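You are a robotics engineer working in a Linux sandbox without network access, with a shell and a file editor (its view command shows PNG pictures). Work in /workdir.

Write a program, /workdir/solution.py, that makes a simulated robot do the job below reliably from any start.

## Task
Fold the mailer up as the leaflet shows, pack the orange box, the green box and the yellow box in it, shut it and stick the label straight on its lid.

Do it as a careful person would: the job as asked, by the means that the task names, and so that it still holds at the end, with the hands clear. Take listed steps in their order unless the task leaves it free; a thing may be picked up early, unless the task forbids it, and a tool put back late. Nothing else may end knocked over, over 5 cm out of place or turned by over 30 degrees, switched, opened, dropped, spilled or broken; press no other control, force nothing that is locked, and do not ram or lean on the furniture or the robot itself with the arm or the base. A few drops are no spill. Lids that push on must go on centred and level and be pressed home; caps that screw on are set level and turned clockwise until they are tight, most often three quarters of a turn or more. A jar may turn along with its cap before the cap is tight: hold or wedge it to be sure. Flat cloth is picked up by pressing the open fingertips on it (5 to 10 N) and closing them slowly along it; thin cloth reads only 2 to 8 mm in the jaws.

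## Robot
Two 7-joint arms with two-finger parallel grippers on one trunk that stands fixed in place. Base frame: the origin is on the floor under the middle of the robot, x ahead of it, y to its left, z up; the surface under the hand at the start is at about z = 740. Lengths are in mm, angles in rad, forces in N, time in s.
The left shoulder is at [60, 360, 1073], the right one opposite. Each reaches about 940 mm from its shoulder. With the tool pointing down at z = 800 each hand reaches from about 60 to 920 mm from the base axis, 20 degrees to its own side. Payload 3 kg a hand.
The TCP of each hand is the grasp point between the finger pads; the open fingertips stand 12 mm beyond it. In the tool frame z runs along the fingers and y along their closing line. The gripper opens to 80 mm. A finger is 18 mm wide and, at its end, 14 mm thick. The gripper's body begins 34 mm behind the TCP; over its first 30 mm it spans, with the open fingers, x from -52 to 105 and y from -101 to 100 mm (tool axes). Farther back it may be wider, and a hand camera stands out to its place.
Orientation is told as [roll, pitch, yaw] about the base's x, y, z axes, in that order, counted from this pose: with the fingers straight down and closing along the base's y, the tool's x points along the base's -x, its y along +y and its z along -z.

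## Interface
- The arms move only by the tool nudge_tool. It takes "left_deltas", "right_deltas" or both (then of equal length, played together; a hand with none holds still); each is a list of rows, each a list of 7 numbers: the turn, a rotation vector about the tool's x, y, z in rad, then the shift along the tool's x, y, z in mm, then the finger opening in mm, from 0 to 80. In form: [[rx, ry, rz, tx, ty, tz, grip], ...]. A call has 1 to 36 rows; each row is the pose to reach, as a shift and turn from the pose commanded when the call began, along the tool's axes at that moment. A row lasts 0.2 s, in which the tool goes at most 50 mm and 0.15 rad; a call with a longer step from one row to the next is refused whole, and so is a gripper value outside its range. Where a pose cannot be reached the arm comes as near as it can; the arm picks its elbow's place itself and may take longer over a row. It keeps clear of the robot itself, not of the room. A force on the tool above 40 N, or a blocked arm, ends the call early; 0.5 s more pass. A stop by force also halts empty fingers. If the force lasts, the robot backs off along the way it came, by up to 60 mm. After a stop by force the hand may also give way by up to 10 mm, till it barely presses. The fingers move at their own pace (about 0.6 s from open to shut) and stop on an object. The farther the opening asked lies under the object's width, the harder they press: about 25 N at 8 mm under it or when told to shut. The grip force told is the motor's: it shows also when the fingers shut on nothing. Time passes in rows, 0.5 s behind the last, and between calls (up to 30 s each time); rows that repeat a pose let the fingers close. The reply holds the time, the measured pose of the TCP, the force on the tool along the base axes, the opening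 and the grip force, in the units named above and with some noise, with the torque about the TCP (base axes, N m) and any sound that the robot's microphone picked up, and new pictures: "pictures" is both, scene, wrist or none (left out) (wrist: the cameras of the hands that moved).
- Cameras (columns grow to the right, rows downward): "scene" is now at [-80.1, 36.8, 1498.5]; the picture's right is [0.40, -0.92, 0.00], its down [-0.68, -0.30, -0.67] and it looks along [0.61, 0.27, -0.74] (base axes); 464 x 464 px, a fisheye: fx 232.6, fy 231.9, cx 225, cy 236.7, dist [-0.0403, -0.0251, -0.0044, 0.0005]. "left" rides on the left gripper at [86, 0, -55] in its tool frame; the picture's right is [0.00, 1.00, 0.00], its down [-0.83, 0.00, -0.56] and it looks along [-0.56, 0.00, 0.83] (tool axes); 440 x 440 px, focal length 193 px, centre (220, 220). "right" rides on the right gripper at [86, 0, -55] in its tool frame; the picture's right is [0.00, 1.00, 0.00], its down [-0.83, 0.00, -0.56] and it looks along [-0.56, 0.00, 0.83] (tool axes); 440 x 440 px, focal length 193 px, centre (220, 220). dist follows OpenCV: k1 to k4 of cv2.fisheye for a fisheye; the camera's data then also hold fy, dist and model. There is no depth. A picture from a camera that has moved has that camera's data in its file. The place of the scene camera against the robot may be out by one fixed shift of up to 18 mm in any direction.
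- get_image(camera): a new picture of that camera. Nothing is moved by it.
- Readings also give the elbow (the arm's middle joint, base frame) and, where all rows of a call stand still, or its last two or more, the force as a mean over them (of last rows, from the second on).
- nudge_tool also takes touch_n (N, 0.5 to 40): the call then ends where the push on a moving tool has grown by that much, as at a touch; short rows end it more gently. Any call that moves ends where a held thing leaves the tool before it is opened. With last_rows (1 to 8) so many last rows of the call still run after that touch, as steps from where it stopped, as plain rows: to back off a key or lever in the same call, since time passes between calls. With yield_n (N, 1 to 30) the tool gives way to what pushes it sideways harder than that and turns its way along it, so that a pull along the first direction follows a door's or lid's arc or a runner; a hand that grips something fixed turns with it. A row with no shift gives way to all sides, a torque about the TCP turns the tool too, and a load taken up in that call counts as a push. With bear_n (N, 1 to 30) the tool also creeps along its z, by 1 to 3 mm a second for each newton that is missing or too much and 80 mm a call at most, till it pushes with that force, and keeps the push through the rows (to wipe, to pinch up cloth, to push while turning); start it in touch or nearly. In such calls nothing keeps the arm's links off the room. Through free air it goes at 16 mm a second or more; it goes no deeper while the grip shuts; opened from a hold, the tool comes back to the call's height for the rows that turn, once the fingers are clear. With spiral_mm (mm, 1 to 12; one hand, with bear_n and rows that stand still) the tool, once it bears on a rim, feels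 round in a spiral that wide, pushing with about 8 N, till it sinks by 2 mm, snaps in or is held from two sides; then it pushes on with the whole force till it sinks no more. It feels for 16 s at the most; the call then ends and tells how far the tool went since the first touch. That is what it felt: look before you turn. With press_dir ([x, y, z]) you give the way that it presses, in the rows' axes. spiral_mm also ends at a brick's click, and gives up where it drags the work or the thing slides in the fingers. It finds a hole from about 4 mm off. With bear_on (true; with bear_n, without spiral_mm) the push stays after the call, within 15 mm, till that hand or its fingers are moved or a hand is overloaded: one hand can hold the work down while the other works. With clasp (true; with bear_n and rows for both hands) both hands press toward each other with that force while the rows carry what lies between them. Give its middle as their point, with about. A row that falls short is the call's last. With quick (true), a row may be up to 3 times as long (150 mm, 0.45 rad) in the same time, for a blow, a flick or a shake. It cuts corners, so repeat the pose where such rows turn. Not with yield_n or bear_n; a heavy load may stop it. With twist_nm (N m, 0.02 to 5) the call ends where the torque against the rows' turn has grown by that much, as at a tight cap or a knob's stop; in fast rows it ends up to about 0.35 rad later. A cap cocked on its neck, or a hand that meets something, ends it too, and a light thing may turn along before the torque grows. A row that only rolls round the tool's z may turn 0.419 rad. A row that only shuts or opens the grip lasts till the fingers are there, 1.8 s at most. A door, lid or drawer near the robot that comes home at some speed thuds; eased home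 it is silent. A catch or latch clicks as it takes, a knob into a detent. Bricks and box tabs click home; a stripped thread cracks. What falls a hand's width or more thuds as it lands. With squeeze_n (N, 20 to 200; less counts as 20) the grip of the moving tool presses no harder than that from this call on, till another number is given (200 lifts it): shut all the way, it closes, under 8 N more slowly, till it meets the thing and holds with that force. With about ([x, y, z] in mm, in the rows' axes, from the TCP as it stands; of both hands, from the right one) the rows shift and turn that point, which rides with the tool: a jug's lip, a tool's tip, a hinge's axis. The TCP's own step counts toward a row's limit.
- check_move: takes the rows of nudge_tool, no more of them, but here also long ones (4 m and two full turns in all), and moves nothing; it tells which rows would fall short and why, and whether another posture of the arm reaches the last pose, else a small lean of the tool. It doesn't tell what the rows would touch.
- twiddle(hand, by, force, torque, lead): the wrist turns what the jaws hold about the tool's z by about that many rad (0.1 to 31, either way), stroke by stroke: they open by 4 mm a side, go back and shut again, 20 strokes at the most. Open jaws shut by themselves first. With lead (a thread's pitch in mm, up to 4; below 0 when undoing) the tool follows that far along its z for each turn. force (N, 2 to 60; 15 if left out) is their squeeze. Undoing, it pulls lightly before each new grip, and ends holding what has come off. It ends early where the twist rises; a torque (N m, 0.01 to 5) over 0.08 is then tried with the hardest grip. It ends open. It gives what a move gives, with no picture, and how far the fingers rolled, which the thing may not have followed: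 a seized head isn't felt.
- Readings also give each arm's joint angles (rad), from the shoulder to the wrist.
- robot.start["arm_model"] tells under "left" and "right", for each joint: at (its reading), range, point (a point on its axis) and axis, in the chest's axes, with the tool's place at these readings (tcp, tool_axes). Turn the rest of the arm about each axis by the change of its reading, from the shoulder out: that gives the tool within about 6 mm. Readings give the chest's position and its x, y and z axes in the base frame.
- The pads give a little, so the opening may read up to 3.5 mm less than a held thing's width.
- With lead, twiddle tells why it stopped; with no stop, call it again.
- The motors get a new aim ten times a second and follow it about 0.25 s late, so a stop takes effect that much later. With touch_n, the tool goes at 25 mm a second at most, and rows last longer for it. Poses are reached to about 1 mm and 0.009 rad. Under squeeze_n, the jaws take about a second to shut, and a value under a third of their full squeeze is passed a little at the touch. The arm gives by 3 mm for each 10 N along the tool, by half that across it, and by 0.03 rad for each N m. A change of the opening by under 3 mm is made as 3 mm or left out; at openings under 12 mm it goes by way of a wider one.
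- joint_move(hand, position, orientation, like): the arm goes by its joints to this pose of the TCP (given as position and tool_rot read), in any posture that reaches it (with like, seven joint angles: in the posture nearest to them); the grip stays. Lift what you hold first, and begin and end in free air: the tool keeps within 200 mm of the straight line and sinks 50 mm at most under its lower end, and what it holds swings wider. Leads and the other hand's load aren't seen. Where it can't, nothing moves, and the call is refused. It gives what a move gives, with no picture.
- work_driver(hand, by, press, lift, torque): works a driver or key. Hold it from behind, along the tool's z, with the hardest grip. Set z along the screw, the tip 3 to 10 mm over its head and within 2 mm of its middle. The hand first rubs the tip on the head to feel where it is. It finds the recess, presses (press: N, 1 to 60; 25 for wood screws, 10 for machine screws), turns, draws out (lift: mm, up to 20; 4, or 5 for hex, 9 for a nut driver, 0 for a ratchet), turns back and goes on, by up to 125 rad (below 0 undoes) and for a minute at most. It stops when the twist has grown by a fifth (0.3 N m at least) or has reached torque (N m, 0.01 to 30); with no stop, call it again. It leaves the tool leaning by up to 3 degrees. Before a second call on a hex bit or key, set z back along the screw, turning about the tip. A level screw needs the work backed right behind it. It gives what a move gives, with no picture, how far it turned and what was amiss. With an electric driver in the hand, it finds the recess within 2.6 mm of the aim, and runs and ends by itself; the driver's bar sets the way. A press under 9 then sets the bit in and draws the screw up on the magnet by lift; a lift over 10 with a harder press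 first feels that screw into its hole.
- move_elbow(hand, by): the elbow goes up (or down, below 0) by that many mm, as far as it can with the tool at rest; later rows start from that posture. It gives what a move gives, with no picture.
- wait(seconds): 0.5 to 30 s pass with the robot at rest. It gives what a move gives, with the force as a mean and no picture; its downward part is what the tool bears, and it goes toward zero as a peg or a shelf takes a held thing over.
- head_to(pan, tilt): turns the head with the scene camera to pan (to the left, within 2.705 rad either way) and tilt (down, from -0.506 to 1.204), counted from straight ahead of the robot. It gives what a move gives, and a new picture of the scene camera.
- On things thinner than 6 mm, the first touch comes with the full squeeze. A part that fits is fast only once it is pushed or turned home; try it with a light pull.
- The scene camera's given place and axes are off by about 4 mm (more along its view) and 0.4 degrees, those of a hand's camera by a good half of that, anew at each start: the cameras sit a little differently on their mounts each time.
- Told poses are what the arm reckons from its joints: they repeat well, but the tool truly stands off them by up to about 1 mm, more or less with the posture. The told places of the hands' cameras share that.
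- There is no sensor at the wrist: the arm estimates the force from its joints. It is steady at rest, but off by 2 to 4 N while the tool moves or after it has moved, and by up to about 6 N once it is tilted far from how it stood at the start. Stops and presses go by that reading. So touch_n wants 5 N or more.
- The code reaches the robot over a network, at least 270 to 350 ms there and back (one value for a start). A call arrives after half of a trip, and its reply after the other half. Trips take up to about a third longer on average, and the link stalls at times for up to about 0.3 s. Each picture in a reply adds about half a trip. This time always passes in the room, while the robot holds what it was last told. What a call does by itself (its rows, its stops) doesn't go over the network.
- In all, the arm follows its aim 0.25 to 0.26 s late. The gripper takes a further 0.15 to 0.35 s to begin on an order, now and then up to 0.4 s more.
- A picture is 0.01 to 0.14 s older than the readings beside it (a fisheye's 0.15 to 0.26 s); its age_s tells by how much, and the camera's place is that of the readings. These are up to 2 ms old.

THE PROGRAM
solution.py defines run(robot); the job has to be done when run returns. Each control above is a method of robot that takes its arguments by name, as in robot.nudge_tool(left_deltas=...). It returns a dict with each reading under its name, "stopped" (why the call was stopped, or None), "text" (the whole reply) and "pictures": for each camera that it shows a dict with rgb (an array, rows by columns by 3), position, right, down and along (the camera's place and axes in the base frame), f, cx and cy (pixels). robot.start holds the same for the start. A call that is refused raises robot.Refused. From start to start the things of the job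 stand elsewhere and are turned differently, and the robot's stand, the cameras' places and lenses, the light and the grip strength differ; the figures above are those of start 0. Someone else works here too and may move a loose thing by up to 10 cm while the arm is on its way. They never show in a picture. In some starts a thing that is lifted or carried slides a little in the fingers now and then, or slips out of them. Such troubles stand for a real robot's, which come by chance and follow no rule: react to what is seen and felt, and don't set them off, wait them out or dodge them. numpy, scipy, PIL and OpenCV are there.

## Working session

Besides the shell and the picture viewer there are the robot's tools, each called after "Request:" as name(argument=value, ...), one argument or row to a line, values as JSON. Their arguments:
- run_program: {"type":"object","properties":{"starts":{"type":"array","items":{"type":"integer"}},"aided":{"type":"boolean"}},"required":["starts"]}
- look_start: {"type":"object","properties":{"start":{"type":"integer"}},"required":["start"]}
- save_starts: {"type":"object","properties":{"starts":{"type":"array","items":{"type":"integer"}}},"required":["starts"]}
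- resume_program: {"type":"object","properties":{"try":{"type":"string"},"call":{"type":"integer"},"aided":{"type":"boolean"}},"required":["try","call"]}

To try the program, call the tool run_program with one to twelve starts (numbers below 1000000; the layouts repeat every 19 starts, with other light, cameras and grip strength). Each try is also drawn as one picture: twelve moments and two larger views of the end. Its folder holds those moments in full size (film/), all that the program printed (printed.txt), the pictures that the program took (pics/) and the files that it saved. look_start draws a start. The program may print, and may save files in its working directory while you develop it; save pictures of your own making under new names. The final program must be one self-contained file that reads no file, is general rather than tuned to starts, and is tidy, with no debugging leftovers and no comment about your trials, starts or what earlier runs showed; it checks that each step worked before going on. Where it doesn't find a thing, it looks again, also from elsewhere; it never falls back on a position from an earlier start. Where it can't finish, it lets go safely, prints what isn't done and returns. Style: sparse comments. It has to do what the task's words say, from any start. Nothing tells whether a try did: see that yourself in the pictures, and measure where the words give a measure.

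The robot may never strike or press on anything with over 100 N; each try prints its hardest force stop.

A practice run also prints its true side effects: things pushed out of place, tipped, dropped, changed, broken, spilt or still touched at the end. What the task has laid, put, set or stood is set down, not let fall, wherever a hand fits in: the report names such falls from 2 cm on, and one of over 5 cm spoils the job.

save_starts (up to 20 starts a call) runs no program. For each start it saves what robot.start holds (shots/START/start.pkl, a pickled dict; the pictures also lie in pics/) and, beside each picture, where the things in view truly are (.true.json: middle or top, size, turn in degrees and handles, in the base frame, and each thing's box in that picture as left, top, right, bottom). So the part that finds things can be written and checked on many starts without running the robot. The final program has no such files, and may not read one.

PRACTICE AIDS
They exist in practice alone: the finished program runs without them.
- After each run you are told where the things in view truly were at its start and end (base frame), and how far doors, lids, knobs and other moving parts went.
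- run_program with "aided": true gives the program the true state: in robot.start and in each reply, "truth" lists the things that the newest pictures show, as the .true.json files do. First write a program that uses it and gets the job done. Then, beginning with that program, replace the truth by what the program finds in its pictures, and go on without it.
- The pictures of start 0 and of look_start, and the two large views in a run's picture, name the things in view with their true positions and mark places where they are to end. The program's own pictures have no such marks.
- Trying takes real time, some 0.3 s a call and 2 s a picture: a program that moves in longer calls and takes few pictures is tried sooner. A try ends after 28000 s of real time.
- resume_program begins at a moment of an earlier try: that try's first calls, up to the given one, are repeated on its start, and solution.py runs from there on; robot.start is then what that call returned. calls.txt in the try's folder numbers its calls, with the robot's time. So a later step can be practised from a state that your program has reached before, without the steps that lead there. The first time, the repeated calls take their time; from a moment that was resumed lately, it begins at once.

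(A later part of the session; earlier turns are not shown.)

```bash
cd /workdir; for d in runs/061*; do echo "### $d"; sed -n '/== 4/,$p' $d/log.txt | grep -E "^==|SEEN|STOP|FAILED|reach|elbow" | sed 's/ tilt 0//; s/ cpu.*//' | cut -c1-170 | head -15; done; grep -h "raise_elbow" runs/061*/log.txt | cut -c1-100 | head -8; sed -n '/== 4/,/== 5/p' runs/061_start0/log.txt | cut -c1-130
```

```text
### runs/061_start0
== 4 raise the back wall call 42
   SEEN (491.7,125.5,1.5) true (491.0,125.0,1.0) ov=0.95 F=92/? B=80/? lFE=-27/-26 rFE=-28/-26 rW=33/36
== 5 fold in the right ears call 59
   SEEN (493.5,125.8,1.8) true (493.0,126.0,2.0) ov=0.96 F=79/? B=57/? lFE=-27/-26 rFE=88/84 rBE=89/86 rW=33/33
== 6 fold in the left ears call 78
   SEEN (476.4,56.3,0.4) true (476.0,56.0,0.0) ov=0.95 F=91/? B=61/? lFE=-26/-26 rFE=88/84 rBE=89/86 rW=33/33
   SEEN (481.1,54.9,-0.4) true (488.0,55.0,-1.0) tilt 30 ov=0.91 F=104/75 lFE=82/85 lBE=80/? rFE=88/84 rBE=88/86 rW=32/?
   SEEN (489.0,64.0,-0.0) true (489.0,64.0,0.0) tilt 7 ov=0.95 F=77/? lFE=85/95 lBE=83/56 rFE=88/84 rBE=88/86 rW=32/?
   SEEN (475.7,55.1,0.6) true (476.0,55.0,0.0) tilt 9 ov=0.95 F=87/? lFE=85/95 lBE=82/55 rFE=88/84 rBE=88/86 rW=32/?
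   SEEN (479.1,55.6,-0.2) true (479.0,55.0,0.0) tilt 6 ov=0.96 F=81/78 lFE=84/95 lBE=73/56 rFE=88/84 rBE=88/86 rW=32/?
FAILED fold in the left ears it does not look as it should
### runs/061_start17
== 4 raise the back wall call 34
   SEEN (465.6,80.4,-0.9) true (466.0,80.0,-1.0) ov=0.95 F=91/? B=81/? lFE=-26/-26 rFE=-27/? rW=34/35
== 5 fold in the right ears call 51
   SEEN (466.7,79.3,-0.6) true (467.0,80.0,0.0) ov=0.96 F=79/? B=58/? lFE=-27/-26 rFE=90/85 rBE=88/85 rW=32/31
== 6 fold in the left ears call 70
   SEEN (404.1,41.1,-0.5) true (404.0,41.0,0.0) ov=0.96 F=91/? B=61/? lFE=-26/-26 rFE=90/85 rBE=88/85 rW=31/31
   SEEN (404.4,39.2,-0.6) true (405.0,40.0,0.0) ov=0.96 F=78/? B=59/? lFE=86/84 lBE=85/86 rFE=90/85 rBE=89/85 rW=32/31
== 7 stand the walls upright call 91
101 t=374 raise_elbow:564  lq=0.0,-0.4,0.2,2.7,0.4,0.9,-1.6  left hand out of reach, approached as far as the arm can: row 1
   SEEN (405.8,39.3,-1.0) true (406.0,40.0,-1.0) ov=0.96 F=93/? B=82/? lFE=86/84 lBE=85/86 rFE=90/85 rBE=89/85 rW=29/31
111 t=413 raise_elbow:564  lq=-0.3,-0.5,0.5,2.7,0.6,0.9,-1.7  left hand out of reach, approached as far as the arm can: row 1
   SEEN (405.9,38.9,-1.0) true (406.0,40.0,-1.0) ov=0.96 F=93/? B=82/? lFE=86/84 lBE=85/86 rFE=90/85 rBE=89/85 rW=29/31
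121 t=451 raise_elbow:564  lq=-0.3,-0.5,0.5,2.7,0.6,0.9,-1.7  left hand out of reach, approached as far as the arm can: row 1
   SEEN (406.4,38.6,-1.1) true (407.0,40.0,-1.0) ov=0.96 F=93/? B=82/? lFE=86/84 lBE=85/86 rFE=90/85 rBE=90/85 rW=29/31
FAILED stand the walls upright it does not look as it should
### runs/061_start2
== 4 raise the back wall call 34
   SEEN (438.7,-4.4,-0.0) true (439.0,-5.0,0.0) ov=0.96 F=91/? lFE=-20/-20 rFE=-23/-20 rW=28/?
   SEEN (424.4,4.9,-1.2) true (424.0,3.0,-1.0) ov=0.95 F=91/? B=79/? lFE=-20/-20 rFE=-23/? rW=33/35
== 5 fold in the right ears call 56
   SEEN (426.3,4.1,-0.8) true (426.0,4.0,-1.0) ov=0.96 F=77/? B=57/? lFE=-20/-20 rFE=90/84 rBE=90/87 rW=33/32
== 6 fold in the left ears call 75
81 t=284 raise_elbow:564  rq=0.0,-0.2,0.5,2.5,0.4,0.8,-1.3  right hand out of reach, approached as far as the arm can: row 1
   SEEN (413.7,115.7,-0.0) true (413.0,115.0,0.0) ov=0.96 F=92/? B=61/? lFE=-21/-20 rFE=90/84 rBE=91/86 rW=33/32
98 t=337 raise_elbow:564  lF=-4,0,-2 rq=-0.1,-0.3,0.7,2.5,0.5,0.8,-1.3  right hand out of reach, approached as far as the arm can: row 1
   SEEN (422.4,114.1,-2.2) true (422.0,113.0,-2.0) ov=0.96 F=74/? B=52/? lFE=96/94 lBE=72/56 rFE=91/84 rBE=91/86 rW=33/32
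== 7 stand the walls upright call 98
104 t=356 raise_elbow:564  rq=-0.1,-0.2,0.7,2.5,0.5,0.8,-1.3  right hand out of reach, approached as far as the arm can: row 1
   SEEN (410.5,114.5,-0.3) true (410.0,114.0,0.0) ov=0.96 F=91/? B=56/? lFE=96/94 lBE=71/56 rFE=91/84 rBE=92/86 rW=33/32
114 t=392 raise_elbow:564  rq=-0.0,-0.3,0.6,2.5,0.5,0.8,-1.3  right hand out of reach, approached as far as the arm can: row 1
   SEEN (411.0,115.3,-0.4) true (411.0,115.0,0.0) ov=0.96 F=92/? B=74/? lFE=96/94 lBE=71/56 rFE=91/84 rBE=92/86 rW=31/32
### runs/061_start9
== 4 raise the back wall call 34
   SEEN (499.5,2.4,-0.1) true (500.0,3.0,0.0) ov=0.95 F=89/? B=81/? lFE=-22/-22 lBE=-3/-1 rFE=-22/? rW=32/35
== 5 fold in the right ears call 51
   SEEN (445.2,1.4,-0.0) true (446.0,1.0,0.0) ov=0.95 F=91/? B=76/? lFE=-22/-22 lBE=-3/-1 rFE=-22/-22 rW=33/35
   SEEN (445.8,2.0,0.2) true (447.0,2.0,0.0) ov=0.96 F=78/? B=57/? lFE=-22/-22 lBE=-3/-1 rFE=88/83 rBE=89/87 rW=35/35
== 6 fold in the left ears call 72
   SEEN (414.6,-38.9,0.1) true (415.0,-40.0,0.0) ov=0.96 F=91/? B=62/? lFE=-22/-22 rFE=88/83 rBE=89/87 rW=34/34
   SEEN (419.4,-40.0,-1.1) true (420.0,-40.0,-1.0) ov=0.96 F=75/? B=33/? lFE=93/90 lBE=72/55 rFE=88/83 rBE=89/87 rW=34/34
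   SEEN (420.1,-41.1,-1.3) true (422.0,-41.0,-1.0) tilt 13 ov=0.94 F=82/? lFE=85/90 lBE=57/55 rFE=88/83 rBE=88/87 rW=33/?
   SEEN (422.3,-40.4,-1.9) true (423.0,-41.0,-2.0) tilt 5 ov=0.96 F=78/? lFE=84/90 lBE=69/55 rFE=88/83 rBE=89/87 rW=33/?
FAILED fold in the left ears it does not look as it should
22 t=84 raise_elbow:564  rq=0.8,-0.4,-0.3,2.7,0.1,0.7,-1.2  right hand out of reach, approached as f
101 t=374 raise_elbow:564  lq=0.0,-0.4,0.2,2.7,0.4,0.9,-1.6  left hand out of reach, approached as f
111 t=413 raise_elbow:564  lq=-0.3,-0.5,0.5,2.7,0.6,0.9,-1.7  left hand out of reach, approached as 
121 t=451 raise_elbow:564  lq=-0.3,-0.5,0.5,2.7,0.6,0.9,-1.7  left hand out of reach, approached as 
22 t=76 raise_elbow:564  lq=0.8,-0.3,-0.4,2.6,0.1,0.8,-1.3  left hand out of reach, approached as fa
81 t=284 raise_elbow:564  rq=0.0,-0.2,0.5,2.5,0.4,0.8,-1.3  right hand out of reach, approached as f
98 t=337 raise_elbow:564  lF=-4,0,-2 rq=-0.1,-0.3,0.7,2.5,0.5,0.8,-1.3  right hand out of reach, app
104 t=356 raise_elbow:564  rq=-0.1,-0.2,0.7,2.5,0.5,0.8,-1.3  right hand out of reach, approached as
== 4 raise the back wall call 42
   ROOM back now 30 best (496.4,125.0,0.0) 28
43 t=168 lift_back:880  l[27] e=-0.7,0.5,-0.7 w=80.2 r[27] e=0.2,0.1,0.1 w=0.0 
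44 t=170 lift_back:881  l[5] e=0.4,0.9,-0.4 w=80.2 r[5] e=-0.4,0.2,-0.5 w=0.0 
45 t=173 lift_back:882  l[10] e=0.6,0.2,8.6 w=80.2 lF=-3,6,24 r[10] e=-0.0,0.6,0.6 w=0.0 
46 t=176 lift_back:883  lF=-3,6,23 r[14] e=0.3,-1.0,0.7 w=0.0 
47 t=183 lift_back:884  lF=-3,6,24 r[27] e=0.4,0.8,0.9 w=0.0 rF=5,0,0 
48 t=186 lift_back:885  lF=-3,6,24 r[10] e=0.3,-0.0,0.4 w=0.0 rF=4,-1,1 
49 t=187 lift_back:887  l[4] e=-1.1,0.0,0.1 w=80.2 
50 t=192 press:675  l[17] e=0.7,-0.4,0.2 w=80.2 
51 t=194 press:676  l[9] e=0.7,0.4,9.2 w=80.2 lF=-3,-4,25 
52 t=197 lift_back:889  lF=-2,-4,24 r[3] e=0.3,1.0,-0.8 w=0.0 
53 t=198 raise_back:907  lF=-3,-3,25 r[3] e=0.1,-0.2,0.6 w=0.0 
54 t=206 raise_back:908  lF=-1,0,23 r[36] e=0.0,0.0,0.4 w=0.0 
55 t=208 raise_back:908  lF=-2,1,23 r[2] e=1.8,0.3,2.2 w=0.0 rF=6,3,5 
56 t=216 raise_back:909  lF=-2,0,24 rF=5,3,3 
57 t=221 raise_back:910  lF=-2,0,24 r[15] e=-0.7,-0.2,-0.3 w=0.0 rF=5,2,-0 
58 t=222 let_go:688  l[4] e=-0.4,0.9,-0.5 w=80.2 rF=4,1,-1 
59 t=230 overview:723  l[28] e=0.4,-0.1,0.1 w=80.2 r[28] e=-0.1,0.8,-1.1 w=80.2 
   SEEN (491.7,125.5,1.5) true (491.0,125.0,1.0) tilt 0 ov=0.95 F=92/? B=80/? lFE=-27/-26 rFE=-28/-26 rW=33/36 cpu 1.0
== 5 fold in the right ears call 59
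```

```bash
cd /workdir && grep -n "^def " exp.py; sed -n '/^def raise_back/,/^def roll/p' exp.py | head -120; grep -h "B=" runs/04[345]*/log.txt | cut -c1-200 | head -30
```

```text
2:def press(b, h, x, y, R, g=80, depth=10):
5:def cage(b, x, y):
15:def front(b):
32:def edge(b, k, x, y0, ln, th, d, dz=0, cam=-1):
35:def wing(b, bite=4.0):
41:def behind(b, th, az, tilt, y, rad, dz=0):
46:def back(b):
56:def back2(b):
72:def hold(b, k):
75:def unhold(b, k):
78:def ears(b, k):
98:def upright(b):
103:def roll(b, k, X):
126:def latch(b, k, X):
144:def walls(b):
146:def top(b, k, x=-10):
149:def untop(b, k, x=-10):
152:def flatten(b):
157:def walls2(b):
162:def pack(b):
181:def crease(b, k, top_deg=155):
195:def pin(b, k, x=-43):
198:def unpin(b, k, x=-43):
201:def knee(phi): return np.array([62.2 - 119.5 * S(phi), 74.5 + 119.5 * C(phi)])
202:def tuck(b, k=-1, most=100):
214:def close(b):
235:def pincher(a, t=45, be=40):
237:def nip(corner, a, g, t=45):
239:def lab(b):
242:def peel(b, x, y, a):
249:def stick(b, a):
263:def park(b):
265:def setup(b, O, yaw, ang, loaded=(), **poses):
271:def run(robot):
     B=61.2 M=([502.0, 66.0, 742.0], -90.0, 0) lBE=-6.9 lFE=-26.1 rBE=-5.8 rFE=-26.1 rW=32.1
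     B=79.0 M=([502.0, 66.0, 742.0], -90.0, 0) lBE=-6.9 lFE=-26.1 rBE=10.5 rFE=-26.1 rW=32.1
     B=87.2 M=([502.0, 66.0, 742.0], -90.0, 0) lBE=-6.9 lFE=-26.1 rBE=58.9 rFE=-26.1 rW=32.1
     B=85.4 F=82.9 M=([503.0, 67.0, 742.0], -90.0, 0) lBE=-6.9 lFE=-26.1 rBE=86.1 rFE=-38.8 rW=32.1
     B=78.7 F=87.3 M=([503.0, 67.0, 742.0], -90.0, 0) lBE=-6.9 lFE=-26.1 rBE=51.2 rFE=84.3 rW=32.1
     B=78.6 F=86.9 M=([503.0, 67.0, 742.0], -90.0, 0) lBE=-6.9 lFE=-26.1 rBE=91.0 rFE=91.1 rW=32.1
     B=66.7 F=75.4 M=([503.0, 67.0, 742.0], -90.0, 0) lBE=-6.9 lFE=-26.1 rBE=139.3 rFE=149.8 rW=32.1
     B=59.2 F=76.7 M=([503.0, 67.0, 742.0], -90.0, 0) lBE=-6.9 lFE=-26.0 rBE=144.4 rFE=139.8 rW=32.1
     B=86.2 M=([503.0, 67.0, 742.0], -89.0, 0) lBE=85.5 lFE=-30.3 rBE=84.9 rFE=86.7
     B=66.2 F=74.5 M=([505.0, 67.0, 741.0], -90.0, 0) lBE=140.9 lFE=147.5 rBE=84.9 rFE=86.6
     B=58.7 F=76.0 M=([505.0, 67.0, 741.0], -90.0, 0) lBE=147.0 lFE=138.6 rBE=84.9 rFE=86.6
    up B=84.8 F=90.8 M=([506.0, 64.0, 742.0], -90.0, 0) lBE=86.6 lW=-3.5 rBE=84.9 rFE=86.6 rW=32.1
     B=84.8 F=90.8 M=([506.0, 64.0, 742.0], -90.0, 0) lBE=86.6 lW=-3.5 rBE=84.9 rFE=86.6 rW=32.1
     B=84.7 F=90.8 M=([506.0, 63.0, 742.0], -90.0, 0) lBE=86.5 lFE=85.0 lI=39.7 lO=3.1 lW=-3.5 rBE=84.8 rFE=86.6 rW=32.1
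     B=84.6 F=88.4 M=([507.0, 64.0, 742.0], -90.0, 0) lBE=89.4 lFE=89.5 lI=129.4 lO=88.7 lT=12.1 lW=-3.6 rBE=84.8 rFE=86.6
     B=84.9 F=88.4 M=([507.0, 64.0, 742.0], -90.0, 0) lBE=89.9 lFE=90.0 lI=135.7 lO=90.3 lT=20.1 lW=-3.6 rBE=84.8 rFE=86.5
     B=85.1 F=88.4 M=([501.0, 65.0, 744.0], -94.0, 1) lFE=90.0 lI=134.4 lO=90.3 lT=23.1 lW=-3.6 rBE=84.8 rW=37.4
     B=85.3 F=88.5 M=([503.0, 65.0, 743.0], -93.0, 2) lFE=90.0 lI=124.0 lO=90.4 lT=53.3 lW=-3.6 rBE=84.8 rW=40.0
     B=85.7 F=88.5 M=([501.0, 66.0, 743.0], -94.0, 1) lFE=90.0 lI=123.4 lO=90.3 lT=49.4 lW=-3.6 rBE=84.8 rW=39.1
     B=85.7 F=88.5 M=([500.0, 71.0, 742.0], -94.0, 0) lFE=90.0 lI=121.1 lO=90.4 lT=56.5 lW=-3.6 rBE=84.7 rW=36.5
     B=86.1 F=88.5 M=([500.0, 71.0, 742.0], -94.0, 0) lFE=89.6 lI=108.9 lO=89.9 lT=69.4 lW=-3.6 rBE=84.7 rW=35.9
     B=89.4 F=88.5 M=([503.0, 66.0, 744.0], -92.0, 0) lFE=89.7 lI=117.8 lO=90.1 lT=55.5 lW=-3.6 rBE=84.7 rW=39.0
     B=89.4 F=88.5 M=([507.0, 64.0, 744.0], -90.0, 1) lFE=90.0 lI=121.0 lO=90.4 lT=58.6 lW=-3.6 rBE=84.7 rW=35.5
     B=84.6 F=88.5 M=([506.0, 59.0, 741.0], -90.0, 0) lFE=85.8 lI=80.0 lO=51.5 lT=35.7 lW=-3.6 rW=35.3
     B=86.3 F=88.4 M=([507.0, 63.0, 741.0], -90.0, 0) lBE=98.2 lFE=95.5 lI=82.8 lO=52.6 lT=35.7 rBE=84.4 rI=24.8 rO=2.4
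     B=85.8 F=88.5 M=([506.0, 55.0, 742.0], -90.0, 0) lBE=86.4 lFE=85.6 lT=35.7 rFE=89.5 rI=82.0 rO=89.2 rT=85.1 rW=104.9
     B=85.8 F=88.5 M=([505.0, 55.0, 742.0], -90.0, 0) lBE=86.4 lFE=85.6 lT=35.7 rFE=89.5 rI=83.0 rO=89.3 rT=84.2 rW=106.1
     B=85.6 F=88.5 M=([507.0, 50.0, 741.0], -90.0, 0) lFE=85.5 lT=35.6 rFE=90.0 rI=88.6 rO=90.3 rT=79.4 rW=120.9
     B=85.3 F=88.5 M=([507.0, 51.0, 741.0], -90.0, 0) lFE=85.5 lT=35.5 rFE=90.1 rI=98.9 rO=90.3 rT=72.9 rW=120.3
     B=82.9 F=88.5 M=([506.0, 58.0, 742.0], -90.0, 0) lFE=85.5 lT=35.5 rFE=89.5 rI=103.3 rO=89.6 rT=71.3 rW=101.3
```

```bash
cd /workdir; ls; wc -l src/*
```

```text
build.py
dev.py
dl.py
exp.py
exp_a.py
exp_b.py
feas.py
feas2.py
kin.py
last.sh
lay.py
lg.sh
lib0.py
looks.pkl
lv.sh
mk.sh
mklay.py
mock.py
mock2.py
mont.py
ovl.py
pics
runs
sdf.py
shots
sm.sh
solution.py
src
st.py
start0
summ.py
summ2.py
sweep.py
t.sh
t1.py
t2.py
t_a.py
t_b.py
t_c.py
t_d.py
t_e.py
t_f.py
t_g.py
t_h.py
tv.py
v
vis.py
  115 src/a_geom.py
  198 src/b_pics.py
  133 src/c_find.py
  122 src/d_arms.py
  699 src/e_job.py
 1267 total
```

```bash
cd /workdir; sed -n 1,330p src/e_job.py
```

```text
# ---- The job ----

def flipped(room):
    return [(x0, x1, -y1, -y0, lowest) for x0, x1, y0, y1, lowest in room]


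# What a step needs free round the mailer: rectangles (x0, x1, y0, y1) and how low it reaches in them.
FLAPS = [(-63, 63, -249, 249, 0), (-135, 135, -152, 152, 0)]
BLANK = FLAPS + [(135, 250, -151, 151, 0), (250, 322, -85, 85, 0)]
HOLDING = [(-12, 12, 245, 312, 14), (-100, 105, 175, 245, 30)]
CLASPING = [(187, 228, 150, 185, 0), (105, 310, 125, 238, 30)]
LIFTING = [(95, 300, -212, -100, 14), (172, 222, -295, -100, 3), (50, 310, -345, -90, 30), (170, 235, -390, -345, 30)]
SWEEPING = [(-160, 140, 125, 210, 6), (-140, 72, 210, 292, 6), (-220, 155, 160, 315, 30), (-140, 80, 315, 342, 30)]
ROLLING = [(-22, 22, 245, 280, 0), (-100, 105, 225, 298, 30), (-15, 15, 298, 380, 30)]
PINNING = [(-65, 65, 0, 102, 0), (-145, 65, 100, 225, 30), (-75, -10, 225, 298, 30)]
ROOM = {'front': BLANK,
        'wing': BLANK + CLASPING + flipped(CLASPING),
        'back': BLANK + HOLDING + LIFTING,
        'right ears': FLAPS + HOLDING + flipped(SWEEPING),
        'left ears': FLAPS + flipped(HOLDING) + SWEEPING,
        'left wall': FLAPS[:1] + flipped(HOLDING) + ROLLING,
        'right wall': [(-63, 63, -249, 225, 0)] + flipped(ROLLING),
        'pack': [(-100, 160, -170, 105, 0)],
        'lid': PINNING + flipped(PINNING)}
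SKIM = 1.0
PEELING = patch(-195, -35, -112, 20, -70)
# Each box: its place in the mailer, the hand's sideways tilt there, and the grip's distance from its middle and slant.
SLOTS = {'orange': ((-17, -41, 39.5), 16, 25, 10), 'green': ((-14, 43, 37), -16, 18, 10), 'yellow': ((-12, 1, 43.5), 0, 16, 22)}


def clearance(room, pose, obstacles, offsets=np.zeros((1, 3))):
    """The least gap between rectangles round a pose and the obstacles as high as they, for each shift of the pose."""
    points = local(obstacles - offsets[:, None], dict(pose, z=TABLE))
    least = np.full(len(offsets), 1000.0)
    for x0, x1, y0, y1, lowest in room:
        dx = np.maximum(x0 - points[..., 0], points[..., 0] - x1)
        dy = np.maximum(y0 - points[..., 1], points[..., 1] - y1)
        gaps = np.where((dx > 0) & (dy > 0), np.hypot(dx, dy), np.maximum(dx, dy))
        least = np.minimum(least, np.where(points[..., 2] > lowest - 3, gaps, 1000).min(1))
    return least


def distance(a, b):
    """How far two poses lie apart, a degree counting as 2 mm; half turns do not count."""
    return np.hypot(a['x'] - b['x'], a['y'] - b['y']) + 2 * abs((a['yaw'] - b['yaw'] + 90) % 180 - 90)


def at_rim(side, x, crease, length, angle, bite):
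    """The fingertip at the rim of a flap that has risen by an angle about a crease at that y."""
    axes = hand(90 * side, 90 * side, np.interp(angle, [8, 50], [0, 20]))
    radius = length - bite
    y, z = crease + radius * cos(angle) + 1.5 * sin(angle), 1.5 + radius * sin(angle) - 1.5 * cos(angle)
    return at(axes, (x, side * y, z), 0, (-9, 0, 12))


def knee(lid):
    """The crease of the tuck flap for an angle of the lid."""
    return np.array([62.2 - 119.5 * sin(lid), 0, 74.5 + 119.5 * cos(lid)])


def nip(point, grip=0, tilt=45, lift=0):
    """One corner of the pads at a point, the hand reaching along x; lift shifts it toward the upper jaw."""
    across = np.array([cos(tilt), 0, sin(tilt)])
    return at(turn(across, 40) @ hand(90, 180, tilt), point + lift * across, grip, (-9, 0, 12))


class Job:
    def __init__(self, robot):
        self.robot, self.arms = robot, Arms(robot)
        self.cameras = {name: Camera(name, picture) for name, picture in robot.start['pictures'].items()}
        self.mailer = dict(dict.fromkeys(list(PANELS)[1:], 0.0), x=500.0, y=0.0, z=TABLE, yaw=0.0)
        self.table = self.board = self.label = None
        self.views = []
        self.boxes = {}

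    # -- Moving --

    def both(self, paths, frame=None, **options):
        paths = {side: [placed(waypoint, frame or self.mailer) for waypoint in path] for side, path in paths.items()}
        return self.arms.move(paths, **options)

    def go(self, side, *path, **options):
        return self.both({side: path}, **options)

    def fly(self, paths, **options):
        """A move that ends in free air."""
        reply = self.both(paths, **options)
        self.arms.settle(paths)
        return reply

    def here(self, side, frame=None):
        point, axes, grip = self.arms.aim[side]
        frame = frame or self.mailer
        return local(point, frame), turn(UP, -frame['yaw']) @ axes, grip

    def lifted(self, side, height, frame=None):
        waypoint = self.here(side, frame)
        return shifted(waypoint, max(0, height - waypoint[0][2]) * UP)

    def aside(self, side):
        return [tcp(hand(90 * side, 90 * side, 12), (20, 370 * side, 280), 80)]

    def press(self, side, axes, point, grip, depth, start):
        """Comes down on a point from a waypoint above it and pushes with about 2.5 N for each mm of depth."""
        self.fly({side: [start, against(axes, point + 25 * UP, grip), against(axes, point + 4 * UP, grip)]})
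        self.go(side, against(axes, point - depth * UP, grip), step=1.6)

    def hold_flap(self, side):
        axes = hand(90 * side, 90 * side, 20)
        self.press(side, axes, np.array([0, 190 * side, 3]), 80, 10, tcp(axes, (0, 230 * side, 150), 80))

    def hold_wall(self, side, axes, x):
        self.press(side, axes, np.array([x, 95.5 * side, 76.5]), 0, 9, against(axes, (x, 170 * side, 150)))

    def let_go(self, side):
        """Takes a holding hand up and outward."""
        waypoint = self.here(side)
        self.fly({side: [shifted(waypoint, (0, 0, 25)), shifted(waypoint, (0, 80 * side, 100))]})

    def skim(self, waypoints):
        """Lowers fingertips till they all but touch the table."""
        self.fly({side: [shifted(waypoint, 12 * UP), shifted(waypoint, 4 * UP)] for side, waypoint in waypoints.items()})
        self.both({side: [waypoint] for side, waypoint in waypoints.items()}, step=1)
        if any(self.arms.pose(side)[0][2] - self.arms.aim[side][0][2] > 1.7 for side in waypoints):
            raise Trouble('a finger came down on something')

    def withdraw(self):
        """Lets go of whatever the hands touch and draws them out along their fingers."""
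        for side in HANDS:
            self.arms.settle()
            point, axes, grip = self.here(side)
            if self.arms.width(side) > grip + 1.5:
                grip = min(80, self.arms.width(side) + 14)
            out = point - 90 * axes[:, 2] + 8 * UP
            if point[2] < 255:
                try:
                    self.go(side, *[(point, axes, grip)] * 3, (out, axes, grip), step=10)
                except Trouble:
                    continue

    # -- Looking --

    def seen(self, reply):
        return [View(self.cameras[name], picture, reply.get(name + '_width')) for name, picture in reply['pictures'].items()]

    def peek(self, paths, pictures='wrist', **options):
        return self.seen(self.fly({side: [*path, path[-1]] for side, path in paths.items()}, pictures=pictures, **options))

    def overview(self, camera=90, tilt=12, x=20, y=204, z=264):
        frame = dict(self.mailer, yaw=0.0)
        paths = {side: [self.lifted(side, 200, frame), tcp(hand(camera * side, 90 * side, tilt), (x, y * side, z), 80)]
                 for side in HANDS}
        self.views = self.peek(paths, 'both', frame=frame)
        for side in HANDS:
            self.arms.raise_elbow(side)
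        return self.views

    def look(self, expected=()):
        """Finds the mailer again, and the angles of the creases that were to move."""
        guess, moved = {**self.mailer, **dict(expected)}, list(expected)
        for viewpoint in ({}, dict(x=-50, y=250, z=330), dict(x=70, y=250, z=330)):
            views = self.overview(**viewpoint)
            found = find_mailer(views, guess, moved) or find_mailer(views, guess, moved, (250, 350))
            if found:
                self.mailer = found
                return
            moved = list(PANELS)[1:]
        raise Trouble('the mailer cannot be made out')

    def survey(self):
        """Finds everything; the flat blank, seen from three sides, also shows how the cameras sit."""
        self.robot.head_to(pan=0.0, tilt=0.9)
        self.look()
        views = self.views + self.overview(180, 0, 30, 180, 230) + self.overview(-125, 0, 60, 200, 240)
        self.mailer = fit(views, 'warm', mailer_bodies, self.mailer, dict(x=20, y=20, yaw=5), (6, 4, 3, 2, 2, 1.5), True)
        for viewpoint in (dict(x=-40, y=330, z=330), dict(x=120, y=330, z=330), None):
            self.table = self.table or find_table(views, self.mailer)
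            if self.table:
                self.board = self.board or find_board(views, self.table)
                self.label = self.label or find_feeder(views, self.table)
            if self.board and self.label:
                self.boxes = {name: None for name in BOXES}
                return
            if viewpoint:
                views = views + self.overview(180, 0, **viewpoint)
        raise Trouble('the table edge, the board or the label cannot be found')

    # -- Room to work --

    def obstacles(self):
        things = [place(ring(65, 140, 8), self.board), place(ring(60, 59, 0) + (26, 0, 0), self.label),
                  place(ring(57, 38), self.label)]
        if self.boxes:
            things.append(place(ring(42, 108, 24), self.board))
        return np.vstack(things)

    def gaps(self, room, pose, offsets=np.zeros((1, 3))):
        """How much room a step has at a pose; being too near the robot or the table's edge counts as a lack of it."""
        obstacles = np.vstack([self.obstacles(), place(PEELING, self.label)]) if room == 'lid' else self.obstacles()
        centres = offsets + (pose['x'], pose['y'], 0)
        gaps = np.minimum(clearance(ROOM[room], pose, obstacles, offsets), local(centres, self.table)[:, 0] - 60)
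        return gaps if room == 'front' else np.minimum(gaps, (centres[:, 0] - 385) / 4)

    def best_place(self, rooms, depths):
        """A pose square to the table that is free for the first of the rooms, and for as many more as can be."""
        offsets = block(depths, np.arange(-200, 251, 5), [0]) @ turn(UP, self.table['yaw']).T
        gaps = np.array([self.gaps(room, self.table, offsets) for room in rooms])
        centres = offsets + (self.table['x'], self.table['y'], 0)
        worth = 20 * np.minimum(gaps[0], 14) + 10 * np.cumprod(gaps >= 10, 0).sum(0) + 0.2 * np.minimum(gaps[0], 30)
        worth -= 0.02 * abs(centres[:, 1]) + 0.02 * abs(centres[:, 0] - 490)
        x, y, _ = centres[worth.argmax()]
        return dict(self.table, x=x, y=y), gaps[0, worth.argmax()]

    def slide(self, start, goal):
        count = int(max(np.hypot(goal['x'] - start['x'], goal['y'] - start['y']) / 8, abs(goal['yaw'] - start['yaw']) / 2)) + 1
        return [{key: start[key] + (goal[key] - start[key]) * (i + 1) / count for key in goal} for i in range(count)]

    def make_room(self, rooms):
        """Drags the mailer by its front wall if the next step would come too near the other things."""
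        goal, gap = self.best_place(rooms, np.arange(75, 256, 10))
        if self.gaps(rooms[0], self.mailer)[0] > min(8, gap - 3) and abs(self.mailer['yaw'] - goal['yaw']) < 8:
            return
        wall = -61.5 - 58 * cos(self.mailer['front'])

        def jaws(z, grip):
            return tcp(hand(90), (wall, 35, z), grip)

        self.fly({1: [jaws(250, 36), jaws(100, 36)], -1: self.aside(-1)})
        self.go(1, jaws(60, 36), *[jaws(60, 0)] * 4, step=10)
        self.arms.move({1: [placed(jaws(60, 0), pose) for pose in self.slide(self.mailer, goal)]})
        self.mailer.update(goal)
        self.fly({1: [jaws(60, 30)] * 3 + [jaws(110, 30), jaws(250, 30)]}, step=25)
        self.look()

    # -- Folding --

    def square_up(self, rooms):
        """Cages the flat blank between two fingers and lays it square, its front wall over the table's edge."""
        goal = self.best_place(rooms, [100])[0]

        def post(side, gap, z):
            axes = hand(90 * side, -90, 20 if side > 0 else 0)
            return at(axes, (-side * (76.3 + gap), side * (152 + gap), z), 0, (-9, 0, 12))

        for height in (110, 50, 50, 50, 50):
            before = self.mailer
            views = self.peek({side: [post(side, 10, height)] for side in HANDS}, 'both')
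            self.mailer = find_mailer([view for view in views if view.camera.name != 'scene'], before)
            if not self.mailer:
                self.mailer = before
                raise Trouble('the blank has moved')
            if height < 100 and distance(before, self.mailer) < 3:
                break
        self.skim({side: post(side, 10, SKIM) for side in HANDS})
        posts = {side: post(side, 0.5, SKIM) for side in HANDS}
        self.both({side: [posts[side]] for side in HANDS}, step=2.5)
        poses = self.slide(self.mailer, goal)
        self.arms.move({side: [placed(posts[side], pose) for pose in poses + [goal] * 2] for side in HANDS})
        self.mailer.update(goal)
        self.fly({side: [post(side, 4, 1), post(side, 6, 10), post(side, 6, 100)] for side in HANDS})

    def raise_front(self):
        """Hooks the front wall from below at the table's edge and bends it well past upright."""
        # So near the body only the farther arm has room to bend.
        side = 1 if self.mailer['y'] < 30 else -1
        hook, y = hand(180, 180, 20), np.clip(-side * self.mailer['y'] - 90, -55, 60)

        def holder(z, x=33, out=0):
            return against(hand(180, 0, 40), (x, side * (y - 105 - out), z), 80)

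        def finger(x, z):
            return at(hook, (x, side * y, z), 0, (-9, 0, 12))

        def under(angle):
            radius = np.interp(angle, [25, 50, 70, 90], [70.5, 71, 71, 60])
            rim = finger(-61.5 - radius * cos(angle) - 1.5 * sin(angle), 1.5 + radius * sin(angle) - 1.5 * cos(angle))
            return shifted(rim, hook[:, 2] * np.interp(angle, [70, 90], [13, 0]))

        self.both({side: [tcp(hand(), (-60, side * y, 170)), finger(-145, 50)], -side: [holder(170, 33, 60), holder(80)]})
        self.fly({side: [finger(-145, -13)], -side: [holder(7)]})
        self.both({side: [finger(-131, -13)], -side: [holder(-3), holder(-6.5, 30)]}, step=1.6)
        self.go(side, *map(under, [*range(0, 140, 5), *range(140, 157, 2)]))
        self.arms.wait(8)
        self.fly({side: [*map(under, range(150, 69, -10)), finger(-105, 80), tcp(hand(), (-110, side * y, 150))]})
        self.fly({-side: [holder(120)]})

    def raise_wing(self):
        """Clasps the lid by its wings and lifts the right one by friction, which gives a finger room beneath it."""
        def rim(side, angle, bite, by=0):
            if side > 0:
                return shifted(against(hand(-115), (205, 150 - bite, 0), 0, heading(90)), by)
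            return shifted(at_rim(side, 205, 87.5, 62.5, angle, bite), by)

        self.both({side: [rim(side, 0, -30, 150 * UP)] for side in HANDS})
        self.skim({side: rim(side, 0, -8, SKIM * UP) for side in HANDS})
        self.both({side: [rim(side, 0, bite, SKIM * UP) for bite in (0, 4, 4)] for side in HANDS}, step=2)
        self.go(-1, *[rim(-1, angle, np.interp(angle, [30, 70], [4, 2])) for angle in range(3, 61, 3)])
        self.fly({-1: [rim(-1, angle, -4, -3 * UP) for angle in range(54, 15, -8)] + [rim(-1, 20, -15), rim(-1, 20, -15, 100 * UP)],
                  1: [rim(1, 0, bite, SKIM * UP) for bite in (2, 0, -2, -2, -2, -10)] + [rim(1, 0, -10, 130 * UP)]})

    def lift_back(self):
        """Lifts lid and back wall by the raised wing until they no longer lie flat."""
        def under(angle, y=-103, up=0):
            point = (75.5 + 121 * cos(angle) - 12 * sin(angle), y, 2.3 + 121 * sin(angle) + 12 * cos(angle) + up)
            return at(hand(90, -90, 50), point, 0, (9, 0, 12))

        def holder(z):
            return tcp(hand(), (-28, 20, z), 80)

        self.both({1: [holder(200)], -1: [under(0, -190, 150), under(0, -165, 80)]})
        self.fly({1: [holder(19)], -1: [under(0, -152, 2)]})
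        self.both({1: [holder(6)], -1: [under(0, -134)]}, step=1.8)
        self.go(-1, under(0, -130, 10), under(0, -120, 30), under(4), step=5)
        self.go(-1, *map(under, range(8, 113, 4)))
        self.fly({-1: [*map(under, range(104, 31, -8))]})
        # The finger stays under the wing while the hold is changed, or the blank would tip onto its lid.
        self.fly({1: [holder(30), holder(150)]})
        self.hold_flap(1)
        self.fly({-1: [under(24), under(24, -190)]})

    def raise_back(self):
        """Pushes the back wall well past upright with a finger behind the lid."""
        def behind(angle, out=0):
            stations = [18, 30, 45, 60, 105, 125, 150]
            lean = np.interp(angle, stations, [-80, -78, -75, -72, -70, -62, -58])
            tilt = np.interp(angle, stations, [60, 65, 70, 72, 72, 62, 55])
            radius = np.interp(angle, stations, [118, 108, 100, 95, 95, 88, 85])
            axes, normal = hand(lean + 180, lean, tilt), np.array([sin(angle), 0, -cos(angle)])
```

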